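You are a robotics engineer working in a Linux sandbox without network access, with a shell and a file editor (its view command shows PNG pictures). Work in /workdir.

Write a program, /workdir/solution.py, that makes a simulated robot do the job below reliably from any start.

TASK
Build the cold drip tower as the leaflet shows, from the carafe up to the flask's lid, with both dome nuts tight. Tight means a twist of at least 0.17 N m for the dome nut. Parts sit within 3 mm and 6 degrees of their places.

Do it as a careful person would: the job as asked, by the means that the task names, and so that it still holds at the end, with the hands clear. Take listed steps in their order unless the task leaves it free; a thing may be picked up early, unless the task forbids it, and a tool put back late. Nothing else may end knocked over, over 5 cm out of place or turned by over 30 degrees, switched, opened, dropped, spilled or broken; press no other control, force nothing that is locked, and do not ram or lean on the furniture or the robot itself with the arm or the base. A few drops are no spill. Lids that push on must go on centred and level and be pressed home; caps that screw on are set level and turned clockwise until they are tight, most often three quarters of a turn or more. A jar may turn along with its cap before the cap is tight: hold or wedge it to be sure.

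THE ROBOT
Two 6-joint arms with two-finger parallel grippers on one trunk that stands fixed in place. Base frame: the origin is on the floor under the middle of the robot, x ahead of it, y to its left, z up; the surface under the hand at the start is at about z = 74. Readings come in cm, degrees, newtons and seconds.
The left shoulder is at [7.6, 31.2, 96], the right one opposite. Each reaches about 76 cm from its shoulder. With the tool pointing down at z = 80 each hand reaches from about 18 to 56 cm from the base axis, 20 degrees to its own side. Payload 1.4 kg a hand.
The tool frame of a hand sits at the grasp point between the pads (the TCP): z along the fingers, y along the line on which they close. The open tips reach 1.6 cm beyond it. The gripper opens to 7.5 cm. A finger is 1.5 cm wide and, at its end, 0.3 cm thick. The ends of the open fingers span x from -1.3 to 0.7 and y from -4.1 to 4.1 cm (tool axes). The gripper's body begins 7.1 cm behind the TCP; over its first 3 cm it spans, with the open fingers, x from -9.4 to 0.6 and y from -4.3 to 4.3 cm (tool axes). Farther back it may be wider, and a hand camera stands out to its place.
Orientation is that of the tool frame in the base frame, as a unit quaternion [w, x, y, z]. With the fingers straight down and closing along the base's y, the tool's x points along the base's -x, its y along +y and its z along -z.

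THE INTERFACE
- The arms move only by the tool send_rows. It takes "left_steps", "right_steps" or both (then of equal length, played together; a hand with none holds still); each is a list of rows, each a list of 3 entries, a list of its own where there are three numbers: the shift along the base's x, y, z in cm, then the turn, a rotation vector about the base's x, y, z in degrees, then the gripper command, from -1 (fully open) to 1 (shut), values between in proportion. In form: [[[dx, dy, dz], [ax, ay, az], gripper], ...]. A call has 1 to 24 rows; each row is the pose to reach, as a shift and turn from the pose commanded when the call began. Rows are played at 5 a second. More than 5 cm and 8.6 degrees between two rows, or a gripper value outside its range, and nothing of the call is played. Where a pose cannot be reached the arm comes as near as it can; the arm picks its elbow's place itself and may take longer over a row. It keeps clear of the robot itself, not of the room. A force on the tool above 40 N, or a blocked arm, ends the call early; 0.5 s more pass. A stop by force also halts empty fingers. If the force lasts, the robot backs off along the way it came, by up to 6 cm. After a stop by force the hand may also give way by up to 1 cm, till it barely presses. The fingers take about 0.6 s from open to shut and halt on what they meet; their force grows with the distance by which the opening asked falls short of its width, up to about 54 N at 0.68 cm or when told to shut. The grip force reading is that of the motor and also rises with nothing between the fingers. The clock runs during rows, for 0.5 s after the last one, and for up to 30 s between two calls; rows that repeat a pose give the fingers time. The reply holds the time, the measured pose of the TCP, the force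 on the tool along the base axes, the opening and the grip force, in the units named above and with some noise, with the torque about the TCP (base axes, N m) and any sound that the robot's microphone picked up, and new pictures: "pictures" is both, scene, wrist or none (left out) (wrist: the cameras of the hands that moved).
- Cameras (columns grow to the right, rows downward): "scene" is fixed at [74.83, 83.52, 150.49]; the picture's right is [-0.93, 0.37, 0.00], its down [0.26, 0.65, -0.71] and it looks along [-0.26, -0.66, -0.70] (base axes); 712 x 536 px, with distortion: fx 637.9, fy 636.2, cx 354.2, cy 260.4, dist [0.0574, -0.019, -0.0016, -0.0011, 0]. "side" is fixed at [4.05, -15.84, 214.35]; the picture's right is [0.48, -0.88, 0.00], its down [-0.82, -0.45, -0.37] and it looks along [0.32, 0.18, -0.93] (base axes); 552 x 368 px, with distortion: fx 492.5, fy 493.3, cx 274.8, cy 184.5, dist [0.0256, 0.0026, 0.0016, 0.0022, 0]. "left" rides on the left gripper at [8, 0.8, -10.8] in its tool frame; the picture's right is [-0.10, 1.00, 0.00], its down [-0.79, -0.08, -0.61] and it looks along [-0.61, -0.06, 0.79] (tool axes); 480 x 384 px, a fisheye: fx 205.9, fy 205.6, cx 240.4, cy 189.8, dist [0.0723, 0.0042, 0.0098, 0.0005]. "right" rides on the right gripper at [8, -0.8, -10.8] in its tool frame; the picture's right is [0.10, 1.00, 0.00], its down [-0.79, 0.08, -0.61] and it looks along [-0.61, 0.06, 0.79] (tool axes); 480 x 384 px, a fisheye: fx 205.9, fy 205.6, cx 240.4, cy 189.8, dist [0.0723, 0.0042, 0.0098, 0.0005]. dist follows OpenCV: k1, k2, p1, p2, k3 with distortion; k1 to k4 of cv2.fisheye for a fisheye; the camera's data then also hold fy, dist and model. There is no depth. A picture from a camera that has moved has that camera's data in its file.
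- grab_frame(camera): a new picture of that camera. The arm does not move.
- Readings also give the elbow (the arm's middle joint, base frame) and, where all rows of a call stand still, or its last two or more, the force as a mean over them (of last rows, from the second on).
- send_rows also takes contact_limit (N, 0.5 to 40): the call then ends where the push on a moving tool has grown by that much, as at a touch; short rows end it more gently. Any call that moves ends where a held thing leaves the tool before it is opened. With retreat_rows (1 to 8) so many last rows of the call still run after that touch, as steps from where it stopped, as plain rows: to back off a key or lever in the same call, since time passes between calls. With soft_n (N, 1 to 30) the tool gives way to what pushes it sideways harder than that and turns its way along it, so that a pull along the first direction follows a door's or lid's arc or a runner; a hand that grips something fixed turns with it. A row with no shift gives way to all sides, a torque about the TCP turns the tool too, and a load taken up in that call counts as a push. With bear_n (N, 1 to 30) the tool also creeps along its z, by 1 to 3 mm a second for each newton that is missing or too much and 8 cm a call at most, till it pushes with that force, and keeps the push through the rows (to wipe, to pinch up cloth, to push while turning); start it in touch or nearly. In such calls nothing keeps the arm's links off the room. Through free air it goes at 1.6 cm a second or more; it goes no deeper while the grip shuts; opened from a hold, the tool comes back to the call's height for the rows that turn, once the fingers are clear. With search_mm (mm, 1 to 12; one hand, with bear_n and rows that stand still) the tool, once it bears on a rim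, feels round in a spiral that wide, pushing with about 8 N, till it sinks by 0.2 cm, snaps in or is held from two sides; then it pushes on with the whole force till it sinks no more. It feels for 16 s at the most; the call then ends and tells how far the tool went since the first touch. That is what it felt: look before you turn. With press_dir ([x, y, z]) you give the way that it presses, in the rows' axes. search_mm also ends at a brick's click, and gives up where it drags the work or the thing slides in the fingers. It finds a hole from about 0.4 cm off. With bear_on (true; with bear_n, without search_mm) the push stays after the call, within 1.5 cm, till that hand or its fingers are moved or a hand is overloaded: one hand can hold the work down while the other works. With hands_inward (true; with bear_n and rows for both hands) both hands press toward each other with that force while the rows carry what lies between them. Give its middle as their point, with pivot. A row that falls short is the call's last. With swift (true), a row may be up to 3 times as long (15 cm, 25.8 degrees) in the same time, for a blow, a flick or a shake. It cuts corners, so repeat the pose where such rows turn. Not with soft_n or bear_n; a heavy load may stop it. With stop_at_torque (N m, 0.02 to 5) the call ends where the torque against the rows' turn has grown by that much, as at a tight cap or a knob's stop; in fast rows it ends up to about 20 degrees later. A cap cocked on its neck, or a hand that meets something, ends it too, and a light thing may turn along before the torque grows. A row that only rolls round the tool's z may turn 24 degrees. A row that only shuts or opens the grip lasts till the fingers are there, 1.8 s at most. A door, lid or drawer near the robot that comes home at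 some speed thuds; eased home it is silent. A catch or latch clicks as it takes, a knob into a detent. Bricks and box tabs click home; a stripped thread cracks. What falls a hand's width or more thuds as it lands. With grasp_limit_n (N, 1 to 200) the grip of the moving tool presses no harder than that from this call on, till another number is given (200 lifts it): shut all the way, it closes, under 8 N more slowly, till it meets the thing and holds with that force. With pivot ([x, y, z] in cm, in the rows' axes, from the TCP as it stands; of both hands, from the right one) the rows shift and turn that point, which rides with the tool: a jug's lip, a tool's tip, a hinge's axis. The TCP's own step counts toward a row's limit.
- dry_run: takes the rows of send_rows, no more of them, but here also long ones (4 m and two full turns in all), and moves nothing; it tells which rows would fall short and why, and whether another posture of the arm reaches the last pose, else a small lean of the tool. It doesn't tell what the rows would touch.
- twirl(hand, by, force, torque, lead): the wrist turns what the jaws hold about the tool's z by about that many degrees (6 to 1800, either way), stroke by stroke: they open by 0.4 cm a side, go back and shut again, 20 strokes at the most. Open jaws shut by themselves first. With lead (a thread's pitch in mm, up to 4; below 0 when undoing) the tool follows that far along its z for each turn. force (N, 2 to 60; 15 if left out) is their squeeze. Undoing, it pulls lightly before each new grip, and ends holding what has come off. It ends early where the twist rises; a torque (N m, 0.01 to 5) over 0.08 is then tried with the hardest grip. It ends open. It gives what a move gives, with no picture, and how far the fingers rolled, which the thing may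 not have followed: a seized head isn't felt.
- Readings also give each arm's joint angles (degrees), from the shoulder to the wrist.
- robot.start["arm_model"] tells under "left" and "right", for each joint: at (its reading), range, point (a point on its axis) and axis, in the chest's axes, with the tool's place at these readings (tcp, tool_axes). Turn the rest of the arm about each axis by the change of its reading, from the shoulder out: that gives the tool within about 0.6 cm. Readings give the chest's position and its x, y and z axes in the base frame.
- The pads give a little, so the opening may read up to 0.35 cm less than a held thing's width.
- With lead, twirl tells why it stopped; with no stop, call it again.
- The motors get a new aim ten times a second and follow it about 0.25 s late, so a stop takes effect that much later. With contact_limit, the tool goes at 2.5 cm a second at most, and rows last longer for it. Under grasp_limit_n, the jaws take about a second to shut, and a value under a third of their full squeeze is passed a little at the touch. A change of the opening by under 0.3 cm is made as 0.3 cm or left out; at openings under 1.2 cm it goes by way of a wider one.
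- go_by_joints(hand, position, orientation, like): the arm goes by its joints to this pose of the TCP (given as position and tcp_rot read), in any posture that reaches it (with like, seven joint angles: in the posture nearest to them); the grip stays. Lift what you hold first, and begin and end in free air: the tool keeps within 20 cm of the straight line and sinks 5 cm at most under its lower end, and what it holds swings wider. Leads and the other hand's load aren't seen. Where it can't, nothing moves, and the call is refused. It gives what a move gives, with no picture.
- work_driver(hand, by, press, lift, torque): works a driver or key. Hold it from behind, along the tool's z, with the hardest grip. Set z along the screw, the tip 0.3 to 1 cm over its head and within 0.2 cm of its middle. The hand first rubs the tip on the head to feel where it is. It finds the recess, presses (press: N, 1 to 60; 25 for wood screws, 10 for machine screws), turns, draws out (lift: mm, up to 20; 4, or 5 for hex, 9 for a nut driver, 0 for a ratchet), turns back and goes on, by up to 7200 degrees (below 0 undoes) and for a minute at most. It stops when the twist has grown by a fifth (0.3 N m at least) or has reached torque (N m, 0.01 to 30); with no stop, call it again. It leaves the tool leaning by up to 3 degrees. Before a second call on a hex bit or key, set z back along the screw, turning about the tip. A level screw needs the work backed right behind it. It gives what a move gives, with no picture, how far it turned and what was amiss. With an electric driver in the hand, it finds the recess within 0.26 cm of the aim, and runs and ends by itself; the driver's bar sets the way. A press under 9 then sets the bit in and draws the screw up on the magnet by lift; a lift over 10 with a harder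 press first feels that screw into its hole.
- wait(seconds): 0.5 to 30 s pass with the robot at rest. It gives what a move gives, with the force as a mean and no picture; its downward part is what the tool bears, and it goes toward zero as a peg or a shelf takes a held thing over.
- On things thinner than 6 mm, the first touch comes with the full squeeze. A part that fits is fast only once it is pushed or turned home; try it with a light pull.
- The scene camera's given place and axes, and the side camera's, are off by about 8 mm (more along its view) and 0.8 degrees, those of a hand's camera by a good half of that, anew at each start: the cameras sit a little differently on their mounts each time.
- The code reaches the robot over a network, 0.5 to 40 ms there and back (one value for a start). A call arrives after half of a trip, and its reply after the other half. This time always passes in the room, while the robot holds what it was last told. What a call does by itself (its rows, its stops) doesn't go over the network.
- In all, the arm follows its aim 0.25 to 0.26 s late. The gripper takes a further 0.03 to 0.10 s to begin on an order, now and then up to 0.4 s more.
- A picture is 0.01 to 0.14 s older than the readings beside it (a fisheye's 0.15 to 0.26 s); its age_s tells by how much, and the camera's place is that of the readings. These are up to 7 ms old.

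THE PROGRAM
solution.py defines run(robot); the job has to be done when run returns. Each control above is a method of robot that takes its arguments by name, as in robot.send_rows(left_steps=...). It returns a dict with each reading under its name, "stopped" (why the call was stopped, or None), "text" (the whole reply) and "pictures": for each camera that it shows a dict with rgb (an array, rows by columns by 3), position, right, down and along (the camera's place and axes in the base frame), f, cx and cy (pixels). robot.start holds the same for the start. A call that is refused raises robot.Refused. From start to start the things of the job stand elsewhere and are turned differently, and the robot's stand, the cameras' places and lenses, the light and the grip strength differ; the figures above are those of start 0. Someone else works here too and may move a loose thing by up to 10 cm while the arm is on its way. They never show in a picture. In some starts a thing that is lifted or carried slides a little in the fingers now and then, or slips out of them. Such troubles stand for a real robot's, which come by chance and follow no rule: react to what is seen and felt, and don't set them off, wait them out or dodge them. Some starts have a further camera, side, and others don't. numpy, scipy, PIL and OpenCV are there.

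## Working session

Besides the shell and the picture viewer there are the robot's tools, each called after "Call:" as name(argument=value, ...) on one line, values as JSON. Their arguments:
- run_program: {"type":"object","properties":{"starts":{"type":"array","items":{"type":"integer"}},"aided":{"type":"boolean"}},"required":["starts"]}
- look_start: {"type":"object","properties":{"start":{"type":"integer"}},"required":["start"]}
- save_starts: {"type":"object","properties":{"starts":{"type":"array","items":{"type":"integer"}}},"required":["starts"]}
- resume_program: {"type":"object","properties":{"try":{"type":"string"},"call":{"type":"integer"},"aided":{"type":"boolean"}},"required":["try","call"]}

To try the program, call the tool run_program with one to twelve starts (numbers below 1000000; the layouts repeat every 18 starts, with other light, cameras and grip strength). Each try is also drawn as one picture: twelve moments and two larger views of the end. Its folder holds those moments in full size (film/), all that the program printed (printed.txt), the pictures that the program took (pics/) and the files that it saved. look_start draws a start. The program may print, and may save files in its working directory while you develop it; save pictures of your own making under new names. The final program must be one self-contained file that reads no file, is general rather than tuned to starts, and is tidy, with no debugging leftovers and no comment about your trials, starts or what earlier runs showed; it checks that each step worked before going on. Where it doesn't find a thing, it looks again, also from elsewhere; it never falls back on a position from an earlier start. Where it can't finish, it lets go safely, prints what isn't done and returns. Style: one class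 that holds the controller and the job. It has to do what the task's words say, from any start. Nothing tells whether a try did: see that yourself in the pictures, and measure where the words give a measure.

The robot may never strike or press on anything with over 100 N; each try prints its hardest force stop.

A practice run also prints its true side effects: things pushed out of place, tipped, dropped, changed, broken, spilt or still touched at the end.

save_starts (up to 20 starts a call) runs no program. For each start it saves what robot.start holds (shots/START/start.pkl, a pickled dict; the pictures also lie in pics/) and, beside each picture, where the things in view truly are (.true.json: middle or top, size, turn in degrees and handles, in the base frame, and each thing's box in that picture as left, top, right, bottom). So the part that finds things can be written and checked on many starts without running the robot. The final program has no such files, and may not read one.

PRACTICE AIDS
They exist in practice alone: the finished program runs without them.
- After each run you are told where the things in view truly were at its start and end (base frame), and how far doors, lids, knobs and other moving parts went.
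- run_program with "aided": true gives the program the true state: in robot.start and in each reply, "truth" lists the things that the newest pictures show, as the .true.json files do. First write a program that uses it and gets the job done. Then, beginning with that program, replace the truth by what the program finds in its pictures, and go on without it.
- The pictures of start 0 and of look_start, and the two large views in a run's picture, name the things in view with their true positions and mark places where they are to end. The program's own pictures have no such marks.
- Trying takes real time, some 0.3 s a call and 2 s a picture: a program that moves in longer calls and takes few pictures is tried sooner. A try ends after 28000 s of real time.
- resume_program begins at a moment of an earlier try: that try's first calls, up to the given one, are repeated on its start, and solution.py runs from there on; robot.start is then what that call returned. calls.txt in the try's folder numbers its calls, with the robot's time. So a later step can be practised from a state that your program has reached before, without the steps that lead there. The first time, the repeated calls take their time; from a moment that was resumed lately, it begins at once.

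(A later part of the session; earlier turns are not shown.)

```bash
cd /workdir && ls && wc -l dev/*.py
```

```text
dev
go.sh
lg.sh
pics
runs
shots
solution.py
start0
v
    77 dev/arm.py
    16 dev/cache.py
    59 dev/cam.py
    88 dev/debug.py
    94 dev/dv.py
    22 dev/errmodel.py
    53 dev/fitfingers.py
    28 dev/fitshape.py
    28 dev/fr.py
     8 dev/fr2.py
    16 dev/fr3.py
    13 dev/fr4.py
   122 dev/geo.py
   672 dev/job.py
   585 dev/job_v1.py
   659 dev/job_v2.py
    59 dev/kin.py
    48 dev/lab.py
    34 dev/nut1.py
    11 dev/nut2.py
    13 dev/parts_view.py
   260 dev/plan.py
   258 dev/plan_v2.py
    47 dev/seal1.py
   175 dev/shapes.py
    16 dev/sheet.py
    23 dev/show.py
     9 dev/t1.py
    24 dev/t2.py
    20 dev/t3.py
    16 dev/t4.py
   327 dev/vision.py
    34 dev/world.py
  3914 total
```

```bash
cd /workdir/dev && cat geo.py arm.py
```

```text
import itertools
from functools import lru_cache
from types import SimpleNamespace as Record

import cv2
import numpy as np
from scipy.spatial import ConvexHull
from scipy.spatial.distance import cdist
from scipy.spatial.transform import Rotation

# ---------------------------------------------------------------- poses (cm, degrees)

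UP = np.array([0.0, 0.0, 1.0])


def unit(v):
    v = np.asarray(v, float)
    return v / (np.sqrt((v * v).sum(-1, keepdims=True)) + 1e-12)


def norm(v):
    return float(np.linalg.norm(v))


def wrap(angle, period=360.0):
    return (angle + period / 2) % period - period / 2


def turn(rotvec):
    return cv2.Rodrigues(np.radians(np.asarray(rotvec, float)))[0]


def turn_of(matrix):
    return np.degrees(Rotation.from_matrix(matrix).as_rotvec())


def yaw(angle):
    return turn([0, 0, angle])


def heading(v):
    return float(np.degrees(np.arctan2(v[1], v[0])))


def toward(angle):
    return np.array([np.cos(np.radians(angle)), np.sin(np.radians(angle)), 0.0])


def pose(rotation=None, position=(0, 0, 0)):
    T = np.eye(4)
    if rotation is not None:
        T[:3, :3] = rotation
    T[:3, 3] = position
    return T


def inverse(T):
    return np.linalg.inv(T)


def apply(T, points):
    return np.asarray(points, float) @ T[:3, :3].T + T[:3, 3]


def shifted(T, shift):
    return pose(T[:3, :3], T[:3, 3] + shift)


def raised(T, height):
    return shifted(T, height * UP)


def twisted(T, twist):
    """T shifted by twist[:3] and turned about its own origin by twist[3:]."""
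    return pose(turn(twist[3:]) @ T[:3, :3], T[:3, 3] + twist[:3])


def twist_between(A, B):
    return np.concatenate([B[:3, 3] - A[:3, 3], turn_of(B[:3, :3] @ A[:3, :3].T)])


def lever(offset):
    """The matrix that carries a twist over to a point at this offset."""
    M = np.eye(6)
    M[:3, 3:] = np.radians(np.cross(np.eye(3), offset)).T
    return M


def about(point, rotvec):
    """The motion that turns round a point."""
    R = turn(rotvec)
    return pose(R, np.asarray(point) - R @ point)


def swing(a, b):
    """The shortest rotation vector that takes direction a to direction b."""
    axis = np.cross(a, b)
    return unit(axis) * np.degrees(np.arctan2(norm(axis), np.dot(a, b)))


def lean_of(T):
    return norm(swing(T[:3, 2], UP))


def tool_axes(azimuth, tilt, roll=0.0):
    """Fingers that point down, leaned forward by tilt along the azimuth."""
    return yaw(azimuth) @ turn([0, -tilt, 0]) @ np.diag([-1.0, 1.0, -1.0]) @ yaw(roll)


def azimuth_of(T):
    return wrap(heading(T[:3, 1]) - 90)


def steps_between(A, B, stride, swivel):
    """Even steps from A, which is left out, to B."""
    twist = twist_between(A, B)
    count = max(1, int(np.ceil(max(norm(twist[:3]) / stride, norm(twist[3:]) / swivel))))
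    return [twisted(A, twist * k / count) for k in range(1, count + 1)]


def steps_through(poses, stride, swivel):
    return [T for A, B in zip(poses, poses[1:]) for T in steps_between(A, B, stride, swivel)]
from geo import *

# ---------------------------------------------------------------- the arms

SHOULDERS = {'left': np.array([6.0, 30.0, 96.0]), 'right': np.array([6.0, -30.0, 96.0])}
SHOULDER_OFFSET, UPPER_ARM, FOREARM, ELBOW_BEND, WRIST_LINK = 2.0, 26.4, 25.23, 13.76, 7.41
WRIST_TO_TCP = np.array([4.4, 0.0, 16.65])
JOINT_STIFFNESS = np.array([1.4, 1.4, 1.4, 0.17, 0.17, 0.17])  # N m per degree
JOINT_LIMITS = np.array([[-140, 140], [-88, 118], [ELBOW_BEND + 8, 175], [-88, 88], [-88, 88], [-118, 118]])


def posture(side, T):
    """The joint angles, axes and places that put the tool at T, or None out of reach."""
    wrist = T[:3, 3] - T[:3, :3] @ WRIST_TO_TCP
    offset = wrist - SHOULDERS[side]
    sweep = heading(offset)
    ahead, across = toward(sweep), toward(sweep + 90)
    z = T[:3, 2]
    pitch = np.arctan2(z @ ahead, z[2]) % (2 * np.pi)
    link = np.sin(pitch) * ahead + np.cos(pitch) * UP
    hinge = np.cos(pitch) * ahead - np.sin(pitch) * UP
    span = offset - SHOULDER_OFFSET * ahead - WRIST_LINK * link
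    cosine = (span @ span - UPPER_ARM ** 2 - FOREARM ** 2) / (2 * UPPER_ARM * FOREARM)
    if abs(cosine) > 1:
        return None
    bend = np.arccos(cosine)
    lift = np.arctan2(span @ ahead, span[2]) - np.arctan2(FOREARM * np.sin(bend), UPPER_ARM + FOREARM * cosine)
    shoulder = SHOULDERS[side] + SHOULDER_OFFSET * ahead
    elbow = shoulder + UPPER_ARM * (np.sin(lift) * ahead + np.cos(lift) * UP)
    lift, bend, pitch = np.degrees([lift, bend + np.radians(ELBOW_BEND), pitch])
    angles = np.array([sweep, lift, bend, pitch - lift - bend, np.degrees(np.arcsin(z @ across)),
                       heading([hinge @ T[:3, 0], -hinge @ T[:3, 1]])])
    return Record(angles=angles, axes=np.array([UP, across, across, across, -hinge, z]),
                  places=np.array([SHOULDERS[side], shoulder, elbow, shoulder + span, wrist, wrist]),
                  margin=min((angles - JOINT_LIMITS[:, 0]).min(), (JOINT_LIMITS[:, 1] - angles).min()))


def joint_rates(side, T):
    """The tool's twist per degree of each joint."""
    joints = posture(side, T)
    if joints is None:
        return joint_rates(side, shifted(T, 0.02 * (SHOULDERS[side] - T[:3, 3])))
    return np.hstack([np.radians(np.cross(joints.axes, T[:3, 3] - joints.places)), joints.axes]).T


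@lru_cache(maxsize=None)
def usual_rates(side):
    return joint_rates(side, pose(tool_axes(0, 30), SHOULDERS[side] * [0, 0.6, 0] + [42, 0, 88]))


def error_rates(side, T):
    """How an arm's errors twist the true tool away from a reading T: six joint offsets, a constant and a wandering twist."""
    rates = joint_rates(side, T)
    rates[:3] -= usual_rates(side)[:3]
    return np.hstack([rates, np.eye(6), np.eye(6)])


def give(side, T, force, torque=(0, 0, 0)):
    """The twist by which the command has to lead the soft arm for the tool to exert this force and torque."""
    rates = joint_rates(side, T)
    return rates @ (rates.T @ np.r_[np.degrees(force) / 100, torque] / JOINT_STIFFNESS)


def leaning_on(side, T, force):
    """The command at which the soft arm, held up at T, exerts this force."""
    bend = joint_rates(side, T)[:3].T @ np.degrees(force) / 100 / JOINT_STIFFNESS
    for _ in range(4):
        T = twisted(T, joint_rates(side, T) @ bend / 4)
    return T


def link_balls(joints):
    """Centres and radii of balls that cover the arm from its upper link to the wrist."""
    _, shoulder, elbow, knuckle, wrist, _ = joints.places
    centres = [(shoulder + elbow) / 2, elbow, *np.linspace(elbow, knuckle, 5)[1:], wrist,
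               wrist + 2.5 * joints.axes[4], wrist - 2.5 * joints.axes[4]]
    return np.array(centres), np.array([5.0, 6.0, 4.5, 4.0, 4.0, 4.5, 4.2, 4.0, 4.0])
```

```bash
cd /workdir/dev && cat shapes.py vision.py
```

```text
from geo import *

# ---------------------------------------------------------------- shapes

# Each material's chroma (log red/green, log blue/green, against the table's), its spread, and its range of log brightness.
COLOURS = dict(
    walnut=(0.15, -0.04, 0.07, 0.09, 3.2, 4.6), brass=(0.1, -0.5, 0.16, 0.2, 3.4, 5.2), steel=(-0.06, 0.1, 0.08, 0.11, 3.7, 5.5),
    white=(-0.135, 0.215, 0.045, 0.06, 4.0, 5.6), red=(0.55, 0.04, 0.17, 0.1, 3.2, 4.8), beech=(0.05, -0.07, 0.05, 0.07, 4.1, 5.2),
    blue=(-0.27, 0.43, 0.13, 0.2, 3.3, 4.5), maroon=(0.33, 0.06, 0.2, 0.11, 3.3, 4.5), brown=(0.11, -0.08, 0.12, 0.12, 3.1, 4.3),
    glass=(-0.12, 0.1, 0.2, 0.2, 3.6, 5.4), tray=(-0.25, 0.2, 0.06, 0.07, 3.7, 4.9), black=(0, 0, 0.2, 0.25, 0, 3.8))
TABLE = 74.0
TRAY_FLOOR = 0.4
ROD_SPAN, ROD_TOP, SLEEVE_TOP, BASE_TOP = 7.8, 27.6, 13.5, 2.15
RODS = ((-ROD_SPAN, 0), (ROD_SPAN, 0))


def cone(r0, z0, r1, z1, colour, at=(0, 0), kind='cone', spacing=1.0):
    return Record(kind=kind, r0=r0, z0=z0, r1=r1, z1=z1, at=np.array(at, float), colour=colour, spacing=spacing, flat=False,
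                  opaque=kind != 'bore' and colour != 'glass', middle=np.array([*at, (z0 + z1) / 2]))


def bore(r, z, colour, at=(0, 0)):
    return cone(r, z, r, z, colour, at, kind='bore')


def band(r, z0, z1, colour):
    return cone(r, z0, r, z1, colour, kind='band')


def lathe(colour, *profile):
    """Stacked cones from (radius, height) points."""
    solids = [cone(*a, *b, colour) for a, b in zip(profile, profile[1:]) if b[1] > a[1]]
    for solid, above in zip(solids, solids[1:] + [None]):
        solid.flat = colour != 'glass' and solid.r1 > 1.5 and (above is None or above.r0 < solid.r1)
    return solids


def hull(corners, colour=None, lines=(), opaque=True, spacing=1.0):
    corners = np.array(list(corners), float)
    planes = ConvexHull(corners).equations
    planes = planes[np.unique(planes.round(4), axis=0, return_index=True)[1]]
    return Record(kind='hull', corners=corners, planes=planes, colour=colour, lines=lines, opaque=opaque, spacing=spacing,
                  middle=corners.mean(0))


def box(xs, ys, zs, opaque=True):
    return hull(itertools.product(xs, ys, zs), opaque=opaque)


def slab(hx, hy, corner, z0, z1, colour, opaque=True, spacing=1.5, shadowed=False):
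    """A plate with rounded corners; the lower edges of a shadowed one are of no use in a picture."""
    arcs = np.radians(np.arange(4)[:, None] * 90 + (np.linspace(0, 90, 4) if corner else np.zeros(1)))
    signs = np.array([[1, 1], [-1, 1], [-1, -1], [1, -1]])[:, None]
    outline = (signs * [hx - corner, hy - corner] + corner * np.stack([np.cos(arcs), np.sin(arcs)], -1)).reshape(-1, 2)
    low, high = (np.c_[outline, np.full(len(outline), z)] for z in (z0, z1))
    lines = [(high[i - 1], high[i], True) for i in range(len(outline))] + [(a, b, False) for a, b in zip(low, high)]
    lines += [(low[i - 1], low[i], False) for i in range(len(outline)) if not shadowed]
    return hull(np.vstack([low, high]), colour, lines, opaque, spacing)


def solid_balls(solid):
    """Balls (x, y, z, radius) that stand for a solid when clearances are measured."""
    if solid.kind == 'hull':
        low, high = solid.corners.min(0), solid.corners.max(0)
        axes = [np.linspace(a, b, 2 + int((b - a) / (1.2 * solid.spacing))) for a, b in zip(low, high)]
        points = np.array(list(itertools.product(*axes)))
        depth = (points @ solid.planes[:, :3].T + solid.planes[:, 3]).max(1)
        points = np.vstack([solid.corners, points[np.abs(depth) < 0.5]])
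        return np.c_[points, np.full(len(points), 0.05)]
    balls = []
    for t in np.linspace(0, 1, 2 + int((solid.z1 - solid.z0) / 0.9)):
        r, z = solid.r0 + t * (solid.r1 - solid.r0), solid.z0 + t * (solid.z1 - solid.z0)
        if r < 0.85:
            balls.append([*solid.at, z, r])
        else:
            balls += [[*(solid.at + r * toward(a)[:2]), z, 0.05] for a in np.linspace(0, 360, int(6 * r) + 2)[1:]]
    return np.array(balls)


def shape(solids):
    for solid in solids:
        solid.skin = solid_balls(solid)[:, :3] if solid.kind == 'hull' else np.array([
            [*(solid.at + r * toward(a)[:2]), z] for r, z in ((solid.r0, solid.z0), (solid.r1, solid.z1)) for a in range(0, 360, 20)])
    balls = np.vstack([solid_balls(solid) for solid in solids])
    low, high = (balls[:, :3] - balls[:, 3:] * [1, 1, 0]).min(0), (balls[:, :3] + balls[:, 3:] * [1, 1, 0]).max(0)
    is_round = all(s.kind != 'hull' for s in solids)
    outer = slab(high[0], high[1], high[0] - 0.01 if is_round else 0, low[2], high[2], None)
    return Record(solids=solids, balls=balls, middle=(low + high) / 2, size=norm(high - low) / 2, radius=high[0],
                  height=high[2], round=is_round, outer=outer)


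SHAPES = dict(
    base=shape([slab(11, 6.5, 0, 0.3, BASE_TOP, 'walnut', spacing=2, shadowed=True), bore(3.0, BASE_TOP, 'walnut')] + [
        solid for at in RODS for solid in (cone(0.77, BASE_TOP, 0.77, SLEEVE_TOP, 'brass', at, spacing=2),
                                           cone(0.38, SLEEVE_TOP, 0.38, ROD_TOP - 0.25, 'steel', at, spacing=2),
                                           cone(0.38, ROD_TOP - 0.25, 0.2, ROD_TOP, 'steel', at, spacing=2))]),
    shelf=shape([slab(9.5, 2.89, 1.17, 0, 1.2, 'walnut'), bore(2.1, 1.2, 'walnut')] + [bore(0.5, 1.2, 'walnut', at) for at in RODS]),
    tray=shape([slab(13.5, 15.1, 1.3, 0, 0.85, 'tray', opaque=False, spacing=3, shadowed=True)]),
    carafe=shape(lathe('glass', (2.92, 0), (2.92, 5.7), (2.11, 7.55)) + [band(2.13, 7.55, 8.56, 'brown')]),
    beaker=shape(lathe('glass', (1.9, 0), (1.9, 1.2), (2.8, 1.2), (2.8, 6.18)) + [band(2.82, 6.18, 7.19, 'maroon')]),
    flask=shape(lathe('glass', (1.13, 0), (1.13, 2.75), (2.89, 2.75), (2.89, 8.51)) + [band(2.91, 8.51, 9.5, 'blue')]),
    collar=shape(lathe('white', (1.55, 0), (1.55, 0.87), (2.5, 0.87), (2.5, 2.18)) + [bore(2.19, 2.18, 'white')]),
    dish=shape(lathe('white', (2.3, 0), (2.3, 0.65), (2.9, 0.65), (2.9, 1.7)) + [bore(2.13, 1.7, 'white')]),
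    filter=shape(lathe('white', (2.37, 0), (2.37, 0.57), (0.3, 0.57), (0.3, 3.2), (0.69, 3.2), (0.69, 4.52), (0.54, 4.68))),
    seal=shape(lathe('red', (1.76, 0), (1.76, 1.46), (2.21, 1.46), (2.21, 2.25)) + [bore(1.21, 2.25, 'red')]),
    lid=shape(lathe('beech', (2.45, 0), (2.45, 0.65), (2.94, 0.65), (2.94, 1.34), (2.83, 1.5), (0.78, 1.5), (0.78, 2.88), (0.58, 3.08))),
    valve=shape(lathe('brass', (0.1, 0), (0.72, 1.45), (1.97, 1.45), (1.97, 2.17), (2.48, 2.17), (2.48, 4)) + [bore(1.84, 4, 'brass')]),
    nut=shape(lathe('brass', (1.2, 0), (1.2, 1.15), (1.04, 1.72), (0.85, 2.02), (0.33, 2.37))),
    spacer=shape(lathe('brass', (0.79, 0), (0.79, 10.5))))


@lru_cache(maxsize=None)
def hand_shape(side, gap):
    """The gripper and its camera in the tool's frame."""
    tip = [(x, y, 1.62) for x in (0.65, -0.4) for y in (0, 0.3)]
    neck = [(0.65, 0, -1.13), (0.65, 0.78, -1.13), (-2.95, 0, -1.13), (-2.95, 0.6, -1.13)]
    root = list(itertools.product((0.75, -6.2), (0, 2.65), (-4.7, -5.6)))
    horn = list(itertools.product((0.75, -9.4), (0, 2.65), (-4.7, -5.6))) + [(0.75, 0, -7.2), (-9.4, 0, -7.2)]
    solids = [hull((np.array(corners) + [0, gap / 2, 0]) * [1, sign, 1])
              for corners in (tip + neck, neck + root, horn) for sign in (-1, 1)]
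    y = 0.8 if side == 'left' else -0.8
    solids += [box((-9.4, 0.8), (-3.2, 3.2), (-7.2, -5.3)), box((-9.4, 0.8), (-4.9, 4.9), (-8.8, -6.9)),
               box((-7.5, -1.3), (-3.1, 3.1), (-16, -8.8)), box((-1.3, 8), (-1.3, 1.3), (-11.5, -10.3), opaque=False),
               box((6.5, 9.5), (y - 1.2, y + 1.2), (-12.3, -9.3), opaque=False)]
    hand = shape(solids)
    most = max(len(solid.planes) for solid in solids)
    hand.planes = np.array([np.resize(solid.planes, (most, 4)) for solid in solids])
    hand.corners = np.vstack([solid.corners for solid in solids])
    hand.owners = np.concatenate([np.full(len(solid.corners), i) for i, solid in enumerate(solids)])
    return hand


def finger_outline(gap):
    """Points on the fingers' outline as their own camera sees it, with tangents, outward directions and colours."""
    lines = (((0.63, 0.29, 1.52), (0.64, 0.75, -1.13), 12, 1), ((0.64, 0.75, -1.13), (0.65, 1.62, -3.2), 14, 1),
             ((-1.01, -0.01, 1.03), (-4.75, 0.2, -3.24), 20, -1))
    rows = []
    for sign, (a, b, count, outward) in itertools.product((-1, 1), lines):
        a, b = ((np.array(p) + [0, gap / 2, 0]) * [1, sign, 1] for p in (a, b))
        rows += [(a + (k + 0.5) / count * (b - a), unit(b - a), [0, sign * outward, 0], COLOURS['black'], 1) for k in range(count)]
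    return [np.array(column, float) for column in zip(*rows)]


def body(name, T):
    return Record(name=name, T=np.array(T), shape=SHAPES[name], holder=None, grip=None, slot=None)


def middle_of(thing):
    return apply(thing.T, thing.shape.middle)


def among(thing, things):
    return any(thing is other for other in things)


def upright_rests(name):
    """The poses in which a thing stands as it is laid out, relative to a point of the table."""
    height = dict(base=0.0, tray=0.0, shelf=1.3).get(name, TRAY_FLOOR)
    return [pose(yaw(angle), height * UP) for angle in ([0] if SHAPES[name].round else np.arange(0, 180, 7.5))]


def overlap(a, b):
    reach = sum(thing.shape.outer.corners[:, 1].max() for thing in (a, b))
    return 'tray' not in (a.name, b.name) and norm((middle_of(a) - middle_of(b))[:2]) < 0.8 * reach


def within(thing, vessel):
    """Whether this is the filter down in the beaker, where its faint edges are lost among those of the glass."""
    x, y, z = apply(inverse(vessel.T), thing.T[:3, 3])
    return (thing.name, vessel.name) == ('filter', 'beaker') and np.hypot(x, y) < 1 and z < vessel.shape.height - 0.3


def beyond(thing, points):
    """How far points lie outside a thing's ground plan."""
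    return (np.abs(apply(inverse(thing.T), points)[..., :2]) - thing.shape.outer.corners[:, :2].max(0)).max(-1)
from geo import *
from shapes import *

# ---------------------------------------------------------------- pictures

EDGE_NOISE, EDGE_BIAS, EDGES_THAT_COUNT = 0.7, 0.2, 50


def camera_pose(picture):
    u, _, vt = np.linalg.svd(np.array([picture['right'], picture['down'], picture['along']], float).T)
    return pose(u @ vt, picture['position'])


def make_view(picture, eye, cast):
    """A hand camera's picture with its log brightness and chroma; eye is the camera's pose."""
    rgb = picture['rgb'].astype(np.float32)
    log = np.log(cv2.GaussianBlur(rgb, (0, 0), 0.7) + 6)
    tone = np.dstack([np.log(rgb.mean(2) + 12), log[..., 0] - log[..., 1] - cast[0], log[..., 2] - log[..., 1] - cast[1]])
    return Record(rgb=rgb, tone=tone.astype(np.float32), eye=eye, f=np.array([picture['f'], picture['fy']]),
                  c=np.array([picture['cx'], picture['cy']]), k=np.asarray(picture['dist'], float))


def pixels(view, points):
    q = (points - view.eye[:3, 3]) @ view.eye[:3, :3]
    r = np.hypot(q[..., 0], q[..., 1]) + 1e-9
    t = np.arctan2(r, q[..., 2])
    bent = t * np.polyval(np.r_[view.k[::-1], 1.0], t * t)
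    return q[..., :2] * (bent / r)[..., None] * view.f + view.c


def sample(image, uv):
    uv = np.asarray(uv, np.float32)
    return cv2.remap(image, uv[..., 0], uv[..., 1], cv2.INTER_LINEAR, borderMode=cv2.BORDER_REPLICATE)


def in_picture(view, uv, border=3):
    u, v = uv[..., 0], uv[..., 1]
    height, width = view.rgb.shape[:2]
    inside = (u > border) & (u < width - 1 - border) & (v > border) & (v < height - 1 - border)
    return inside & (np.hypot(u - view.c[0], v - view.c[1]) < 1.12 * view.f[0])


def table_chroma(view):
    """The chroma of the bare table, which is the brighter part of the area ahead."""
    uv = pixels(view, np.array(list(itertools.product(range(32, 72, 2), range(-16, 36, 2), [TABLE]))))
    tone = sample(view.tone, uv[in_picture(view, uv)][None])[0]
    return np.median(tone[tone[:, 0] > np.median(tone[:, 0]), 1:], 0)


def crosses(solid, eye, ends):
    """Which of the segments from the eye to the ends pass through a solid."""
    ray = ends - eye
    if solid.kind == 'hull':
        rate, depth = ray @ solid.planes[:, :3].T, solid.planes[:, :3] @ eye + solid.planes[:, 3]
        t = -depth / np.where(np.abs(rate) < 1e-9, 1e-9, rate)
        entering = rate < -1e-9
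        return np.maximum(np.where(entering, t, 0).max(1), 0) < np.minimum(np.where(entering, 1, t).min(1), 1)
    dz = np.where(np.abs(ray[:, 2]) < 1e-9, 1e-9, ray[:, 2])
    ta, tb = (solid.z0 - eye[2]) / dz, (solid.z1 - eye[2]) / dz
    lo, hi = np.maximum(np.minimum(ta, tb), 0), np.minimum(np.maximum(ta, tb), 1)
    slope = (solid.r1 - solid.r0) / (solid.z1 - solid.z0)
    r, dr, e = solid.r0 + slope * (eye[2] - solid.z0), slope * dz, eye[:2] - solid.at
    a, b, c = (ray[:, :2] ** 2).sum(1) - dr * dr, ray[:, :2] @ e - r * dr, e @ e - r * r
    a = np.where(np.abs(a) < 1e-9, 1e-9, a)
    if solid.kind == 'band':
        root = np.sqrt(np.maximum(b * b - a * c, 0))
        t = np.stack([-b - root, -b + root]) / a
        return (root > 0) & ((t > lo) & (t < hi)).any(0)
    t = np.stack([lo, hi, np.clip(-b / a, lo, np.maximum(lo, hi))])
    return (lo < hi) & ((a * t * t + 2 * b * t + c).min(0) < 0)


def hidden(eye, points, things, glass=False):
    """Which of the points the things hide from the eye, or else which of them lie behind their glass."""
    rays = unit(points - eye)
    ends, blocked = points - 0.12 * rays, np.zeros(len(points), bool)
    for thing in things:
        offset = middle_of(thing) - eye
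        along = np.clip(rays @ offset, 0, np.linalg.norm(points - eye, axis=1))
        if not (np.linalg.norm(offset - along[:, None] * rays, axis=1) < thing.shape.size).any():
            continue
        back = inverse(thing.T)
        local_eye, local_ends = apply(back, eye), apply(back, ends)
        for solid in thing.shape.solids:
            if solid.colour == 'glass' if glass else solid.opaque:
                blocked |= crosses(solid, local_eye, local_ends)
    return blocked


def solid_edges(solid, eye, step):
    """Candidate edges of a solid in its own frame: points, tangents, points within the material, and which are creases."""
    out = []

    def ring(r, z, within, crease):
        count = int(np.clip(2 * np.pi * r / step, 12, 72))
        a = (np.arange(count) + 0.5) * 2 * np.pi / count + np.arctan2(*(eye[:2] - solid.at)[::-1])
        radial, centre = np.stack([np.cos(a), np.sin(a), 0 * a], 1), np.append(solid.at, 0)
        tangents = radial[:, [1, 0, 2]] * [-1, 1, 0]
        out.append((centre + z * UP + r * radial, tangents, centre + within[1] * UP + within[0] * radial, crease))

    def line(a, b, within, crease=False):
        count = int(np.clip(round(norm(b - a) / step), 1, 40))
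        points = a + np.outer((np.arange(count) + 0.5) / count, b - a)
        out.append((points, np.tile(unit(b - a), (count, 1)), np.tile(within, (count, 1)), crease))

    if solid.kind == 'hull':
        for a, b, upper in solid.lines:
            line(a, b, np.append(solid.middle[:2], a[2] - 0.01) if upper else solid.middle, upper and eye[2] > a[2] + 2)
    elif solid.kind == 'bore':
        ring(solid.r0, solid.z0, (solid.r0 + 0.2, solid.z0), True)
    else:
        e = eye[:2] - solid.at
        steepness = (eye[2] - solid.z1) / (norm(e) + 1e-9) if solid.flat else 0
        if solid.kind == 'band':
            for z in (solid.z0, solid.z1):
                ring(solid.r0, z, (solid.r0, solid.middle[2]), True)
        else:
            ring(solid.r1, solid.z1, (0, solid.z1 if steepness > 0.35 else solid.middle[2]), steepness > 0.35)
            if steepness < 0.9:
                ring(solid.r0, solid.z0, (0, solid.middle[2]), False)
        cosine = (solid.r0 + (solid.r1 - solid.r0) * (eye[2] - solid.z0) / (solid.z1 - solid.z0)) / (norm(e) + 1e-9)
        if abs(cosine) < 0.95 and steepness < 0.9:
            for sign in (-1, 1):
                radial = toward(heading(e) + sign * np.degrees(np.arccos(cosine)))
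                line(np.append(solid.at, solid.z0) + solid.r0 * radial, np.append(solid.at, solid.z1) + solid.r1 * radial, solid.middle)
    points, tangents, within = (np.vstack([o[i] for o in out]) for i in range(3))
    return points, tangents, within, np.concatenate([np.full(len(o[0]), o[3]) for o in out])


def outline_of(view, thing, spacing=3.0):
    """A thing's contours and creases in its own frame, with tangents, outward directions, colours and weights."""
    eye = apply(inverse(thing.T), view.eye[:3, 3])
    found = []
    for solid in thing.shape.solids:
        step = spacing * solid.spacing * max(norm(solid.middle - eye), 8.0) / view.f[0]
        points, tangents, within, crease = solid_edges(solid, eye, step)
        outward = unit(np.cross(points - eye, tangents))
        outward *= np.where(((within - points) * outward).sum(1) > 0, -1, 1)[:, None]
        beside = eye + 3 * (points - eye + outward * np.linalg.norm(points - eye, axis=1)[:, None] * 0.5 / view.f[0])
        keep = np.ones(len(points), bool)
        for other in thing.shape.solids:
            if other.kind in ('cone', 'hull') and other.colour == solid.colour:
                keep &= ~crosses(other, eye, beside)
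        keep |= crease
        found.append((points[keep], tangents[keep], outward[keep], np.tile(COLOURS[solid.colour], (keep.sum(), 1)),
                      np.full(keep.sum(), 0.2 if solid.colour == 'glass' else 1.0)))
    return [np.concatenate(column) for column in zip(*found)]


def project(view, T, outline):
    """An outline at pose T as edges in the picture, with their normals and their motion per cm."""
    points, tangents, outward = apply(T, outline[0]), outline[1] @ T[:3, :3].T, outline[2] @ T[:3, :3].T
    uv = pixels(view, points)
    rate = (pixels(view, points[:, None] + 0.01 * np.eye(3)) - uv[:, None]).transpose(0, 2, 1) * 100
    normal = unit(np.einsum('nij,nj->ni', rate, tangents)[:, ::-1] * [1, -1])
    normal *= np.sign(np.einsum('ni,nij,nj->n', normal, rate, outward))[:, None]
    return Record(points=points, uv=uv, normal=normal, rate=rate, colours=outline[3], weights=outline[4])


def seen_outline(view, thing, others, spacing=3.0):
    outline = outline_of(view, thing, spacing)
    points = apply(thing.T, outline[0])
    keep = in_picture(view, pixels(view, points))
    keep[keep] = ~hidden(view.eye[:3, 3], points[keep], [thing, *others])
    outline[4][hidden(view.eye[:3, 3], points, others, glass=True)] *= 0.2
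    return [column[keep] for column in outline]


def twist_rate(edges, origin):
    """How the edges move in the picture per unit of twist about the origin."""
    return np.concatenate([edges.rate, np.radians(np.cross((edges.points - origin)[:, None, :], edges.rate))], -1)


def likeness(tone, colours):
    """How well tones fit materials."""
    miss = ((tone[..., 1:] - colours[..., :2]) / colours[..., 2:4]) ** 2
    light = np.maximum(np.maximum(colours[..., 4] - tone[..., 0], tone[..., 0] - colours[..., 5]), 0) / 0.3
    return 1 / (1 + (0.25 * (miss[..., 0] + miss[..., 1]) + light * light) ** 2)


def edge_score(view, inside, outside, colours):
    inner, outer = sample(view.tone, inside), sample(view.tone, outside)
    step = (inner - outer) ** 2
    contrast = step[..., 0] + 5 * (step[..., 1] + step[..., 2])
    return contrast / (contrast + 0.04) * (0.15 + 0.85 * likeness(inner, colours)) * (1 - 0.4 * likeness(outer, colours))


def search(view, edges, rate, count=1500):
    """The mix of the rate's columns, each about one at the most, that lays the edges best on the picture."""
    pick = np.linspace(0, len(edges.uv) - 1, min(len(edges.uv), 140)).astype(int)
    uv, normal, colours, weights, rate = (a[pick].astype(np.float32) for a in (edges.uv, edges.normal, edges.colours, edges.weights, rate))
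    width = float(np.sqrt((rate ** 2).sum((1, 2)).mean()))
    random = np.random.default_rng(0)
    best = np.zeros((1, 6), np.float32)
    for scale, keep in ((1.15, 30), (0.4, 12), (0.16, 5), (0.06, 1)):
        trials = np.repeat(best, count // len(best), 0)
        trials = np.vstack([best, trials + scale * random.standard_normal(trials.shape)]).astype(np.float32)
        moved = uv + (trials @ rate.reshape(-1, 6).T).reshape(len(trials), -1, 2)
        reach = normal * float(np.clip(0.25 * width * scale, 1.3, 3.5))
        score = edge_score(view, moved - reach, moved + reach, colours)
        score = (score * in_picture(view, moved)) @ weights / weights.sum() - 0.003 * (trials ** 2).sum(1)
        best = trials[np.argsort(-score)[:keep]]
        count = max(count // 2, 200)
        if width * scale < 1.5:
            break
    return best[0]


def find_edges(view, edges, reach):
    """How far along its normal the picture shows each edge, and how clearly."""
    steps = np.arange(-reach - 1, reach + 1.01, 0.5)
    line = edges.uv[:, None] + steps[:, None] * edges.normal[:, None]
    side = edges.normal[:, None, ::-1] * [0.8, -0.8]
    profile = (sample(view.rgb, line - side) + sample(view.rgb, line) + sample(view.rgb, line + side)) / 3
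    slope = profile[:, 2:] - profile[:, :-2]
    grey = slope.mean(2, keepdims=True)
    slope = np.sqrt(grey[..., 0] ** 2 + 4 * ((slope - grey) ** 2).mean(2))
    strength = slope / (0.5 * profile[:, 1:-1].mean(2) + 25)
    middle = steps[2:-2]
    peak = (slope[:, 1:-1] >= slope[:, :-2]) & (slope[:, 1:-1] > slope[:, 2:])
    fits = 0.3 + 0.7 * likeness(sample(view.tone, line[:, 2:-2] - 1.5 * edges.normal[:, None]), edges.colours[:, None])
    clear = strength[:, 1:-1] ** 2 / (strength[:, 1:-1] ** 2 + 0.01) * fits * peak
    index = np.argmax(clear * np.exp(-0.5 * (middle / (0.8 * reach)) ** 2), 1)
    rows = np.arange(len(index))
    a, b, c = (slope[rows, index + i] for i in range(3))
    return middle[index] + 0.25 * np.clip((a - c) / np.minimum(a - 2 * b + c, -1e-6), -1, 1), clear[rows, index]


def fit(view, start, covariance, outline_at):
    """Lays an outline on the picture, beginning at a pose whose twist has this covariance.

    Gives the pose, the share of the edges that were found, and the picture's evidence on the twist in information form;
    None where too little of the outline is in view."""
    outline = outline_at(start)
    if outline[4].sum() < 10:
        return None
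    covariance = covariance + 1e-8 * np.eye(6)
    root = np.linalg.cholesky(covariance)
    edges = project(view, start, outline)
    twist = root @ search(view, edges, twist_rate(edges, start[:3, 3]) @ root)
    prior = np.zeros((7, 7))
    prior[:6, :6], prior[6, 6] = np.linalg.inv(covariance), EDGE_BIAS ** -2
    estimate = np.append(twist, 0.0)
    for reach, renew in ((3, True), (2.5, False), (2, True), (1.5, False)):
        T = twisted(start, estimate[:6])
        outline = outline_at(T) if renew else outline
        if outline[4].sum() < 10:
            return None
        edges = project(view, T, outline)
        offset, clear = find_edges(view, edges, reach)
        rows = np.c_[np.einsum('ni,nij->nj', edges.normal, twist_rate(edges, T[:3, 3])), np.ones(len(offset))]
        offset = offset + rows[:, :6] @ estimate[:6]
        for width in (reach, reach / 2, max(reach / 3, 0.7)):
            weight = clear * np.sqrt(edges.weights) / (1 + ((offset - rows @ estimate) / width) ** 2) ** 2
            weight *= min(1.0, EDGES_THAT_COUNT / (weight.sum() + 1e-9)) / EDGE_NOISE ** 2
            information, evidence = (rows.T * weight) @ rows, (rows.T * weight) @ offset
            estimate = np.linalg.solve(information + prior, evidence)
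    found = (np.abs(offset - rows @ estimate) < 0.8) * np.minimum(clear / 0.4, 1)
    link = information[:6, 6] / (information[6, 6] + prior[6, 6])
    tint = likeness(sample(view.tone, (edges.uv - 1.5 * edges.normal)[None])[0], edges.colours)
    return Record(T=twisted(start, estimate[:6]), count=edges.weights.sum(), share=np.average(found, weights=edges.weights),
                  tint=np.average(tint, weights=edges.weights),
                  information=information[:6, :6] - np.outer(link, information[6, :6]), evidence=evidence[:6] - link * evidence[6])


def fit_thing(view, thing, covariance, others, squash=np.eye(4)):
    def outline_at(T):
        points, *rest = seen_outline(view, Record(T=T @ squash, shape=thing.shape), others)
        return [apply(squash, points), *rest]

    return fit(view, thing.T, covariance, outline_at)


def fit_mount(view, mount, gap):
    """Where the camera truly sits on the hand, from the outline of the fingers."""
    spread = lever(-mount[:3, 3]) @ np.diag([0.4, 0.4, 0.45, 0.3, 0.3, 0.3])
    result = fit(Record(**{**vars(view), 'eye': mount}), np.eye(4), spread @ spread.T, lambda T: finger_outline(gap))
    return inverse(result.T) @ mount


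def covered(view, things):
    """A mask of the picture's border and of what these things fill in it."""
    grid = np.dstack(np.meshgrid(np.arange(view.rgb.shape[1]), np.arange(view.rgb.shape[0])))
    mask = (~in_picture(view, grid)).astype(np.uint8)
    for thing in things:
        for solid in thing.shape.solids:
            points = apply(thing.T, solid.skin)
            points = points[unit(points - view.eye[:3, 3]) @ view.eye[:3, 2] > 0.2]
            if solid.opaque and solid.kind != 'band' and len(points) > 3:
                cv2.fillConvexPoly(mask, cv2.convexHull(pixels(view, points).round().astype(np.int32)), 1)
    return mask


def scan(view, name, rests, cells, step, mask):
    """Tries a shape in each of these resting poses at each cell of the table. Gives the best distinct poses with their scores."""
    shape, foot, scored = SHAPES[name], view.eye[:3, 3] * [1, 1, 0], []
    cells = cells[sample(mask, pixels(view, cells + UP)[None])[0] == 0] if shape.size < 8 else cells
    cells = cells[(unit(cells - view.eye[:3, 3]) @ view.eye[:3, 2] > 0.4) & (np.linalg.norm(cells - view.eye[:3, 3], axis=1) < 75)]
    if not len(cells):
        return []
    radial = unit((cells - foot) * [1, 1, 0])
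    frames = np.stack([radial, np.cross(UP, radial), 0 * radial + UP], 1).astype(np.float32)
    distance = np.linalg.norm((cells - foot)[:, :2], axis=1)
    rings = (np.arctan2(distance, view.eye[2, 3] - TABLE) / 0.2).astype(int)
    for ring, rest in itertools.product(np.unique(rings), rests):
        chosen = np.flatnonzero(rings == ring)
        model = Record(T=shifted(rest, foot + [distance[chosen].mean(), 0, TABLE]), shape=shape)
        outline = outline_of(view, model)
        index = np.flatnonzero(~hidden(view.eye[:3, 3], apply(model.T, outline[0]), [model]) & (outline[4] > 0.5))
        points, _, outward, colours, _ = (column[index[np.linspace(0, len(index) - 1, 40).astype(int)]] for column in outline)
        inside, outside = (pixels(view, apply(rest, points + sign * 0.55 * step * outward) @ frames[chosen] + cells[chosen, None])
                           for sign in (-1, 1))
        open_ = (sample(mask, inside) | sample(mask, outside)) == 0
        score = (edge_score(view, inside, outside, colours) * open_).sum(1) / (0.7 * open_.sum(1) + 12)
        scored += [(score[k], pose(frames[chosen[k]].T, cells[chosen[k]]) @ rest, rest) for k in np.argsort(-score)[:40]]
    best = []
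    for score, T, rest in sorted(scored, key=lambda pair: -pair[0]):
        if all(norm(apply(T, shape.middle) - apply(other, shape.middle)) > 2.5 * step for _, other, _ in best):
            best.append((score, T, rest))
            if len(best) == 5:
                break
    return best


def table_cells(low, high, step):
    xs, ys = (np.arange(a, b, step) for a, b in zip(low, high))
    return np.array(list(itertools.product(xs, ys, [TABLE])))
```

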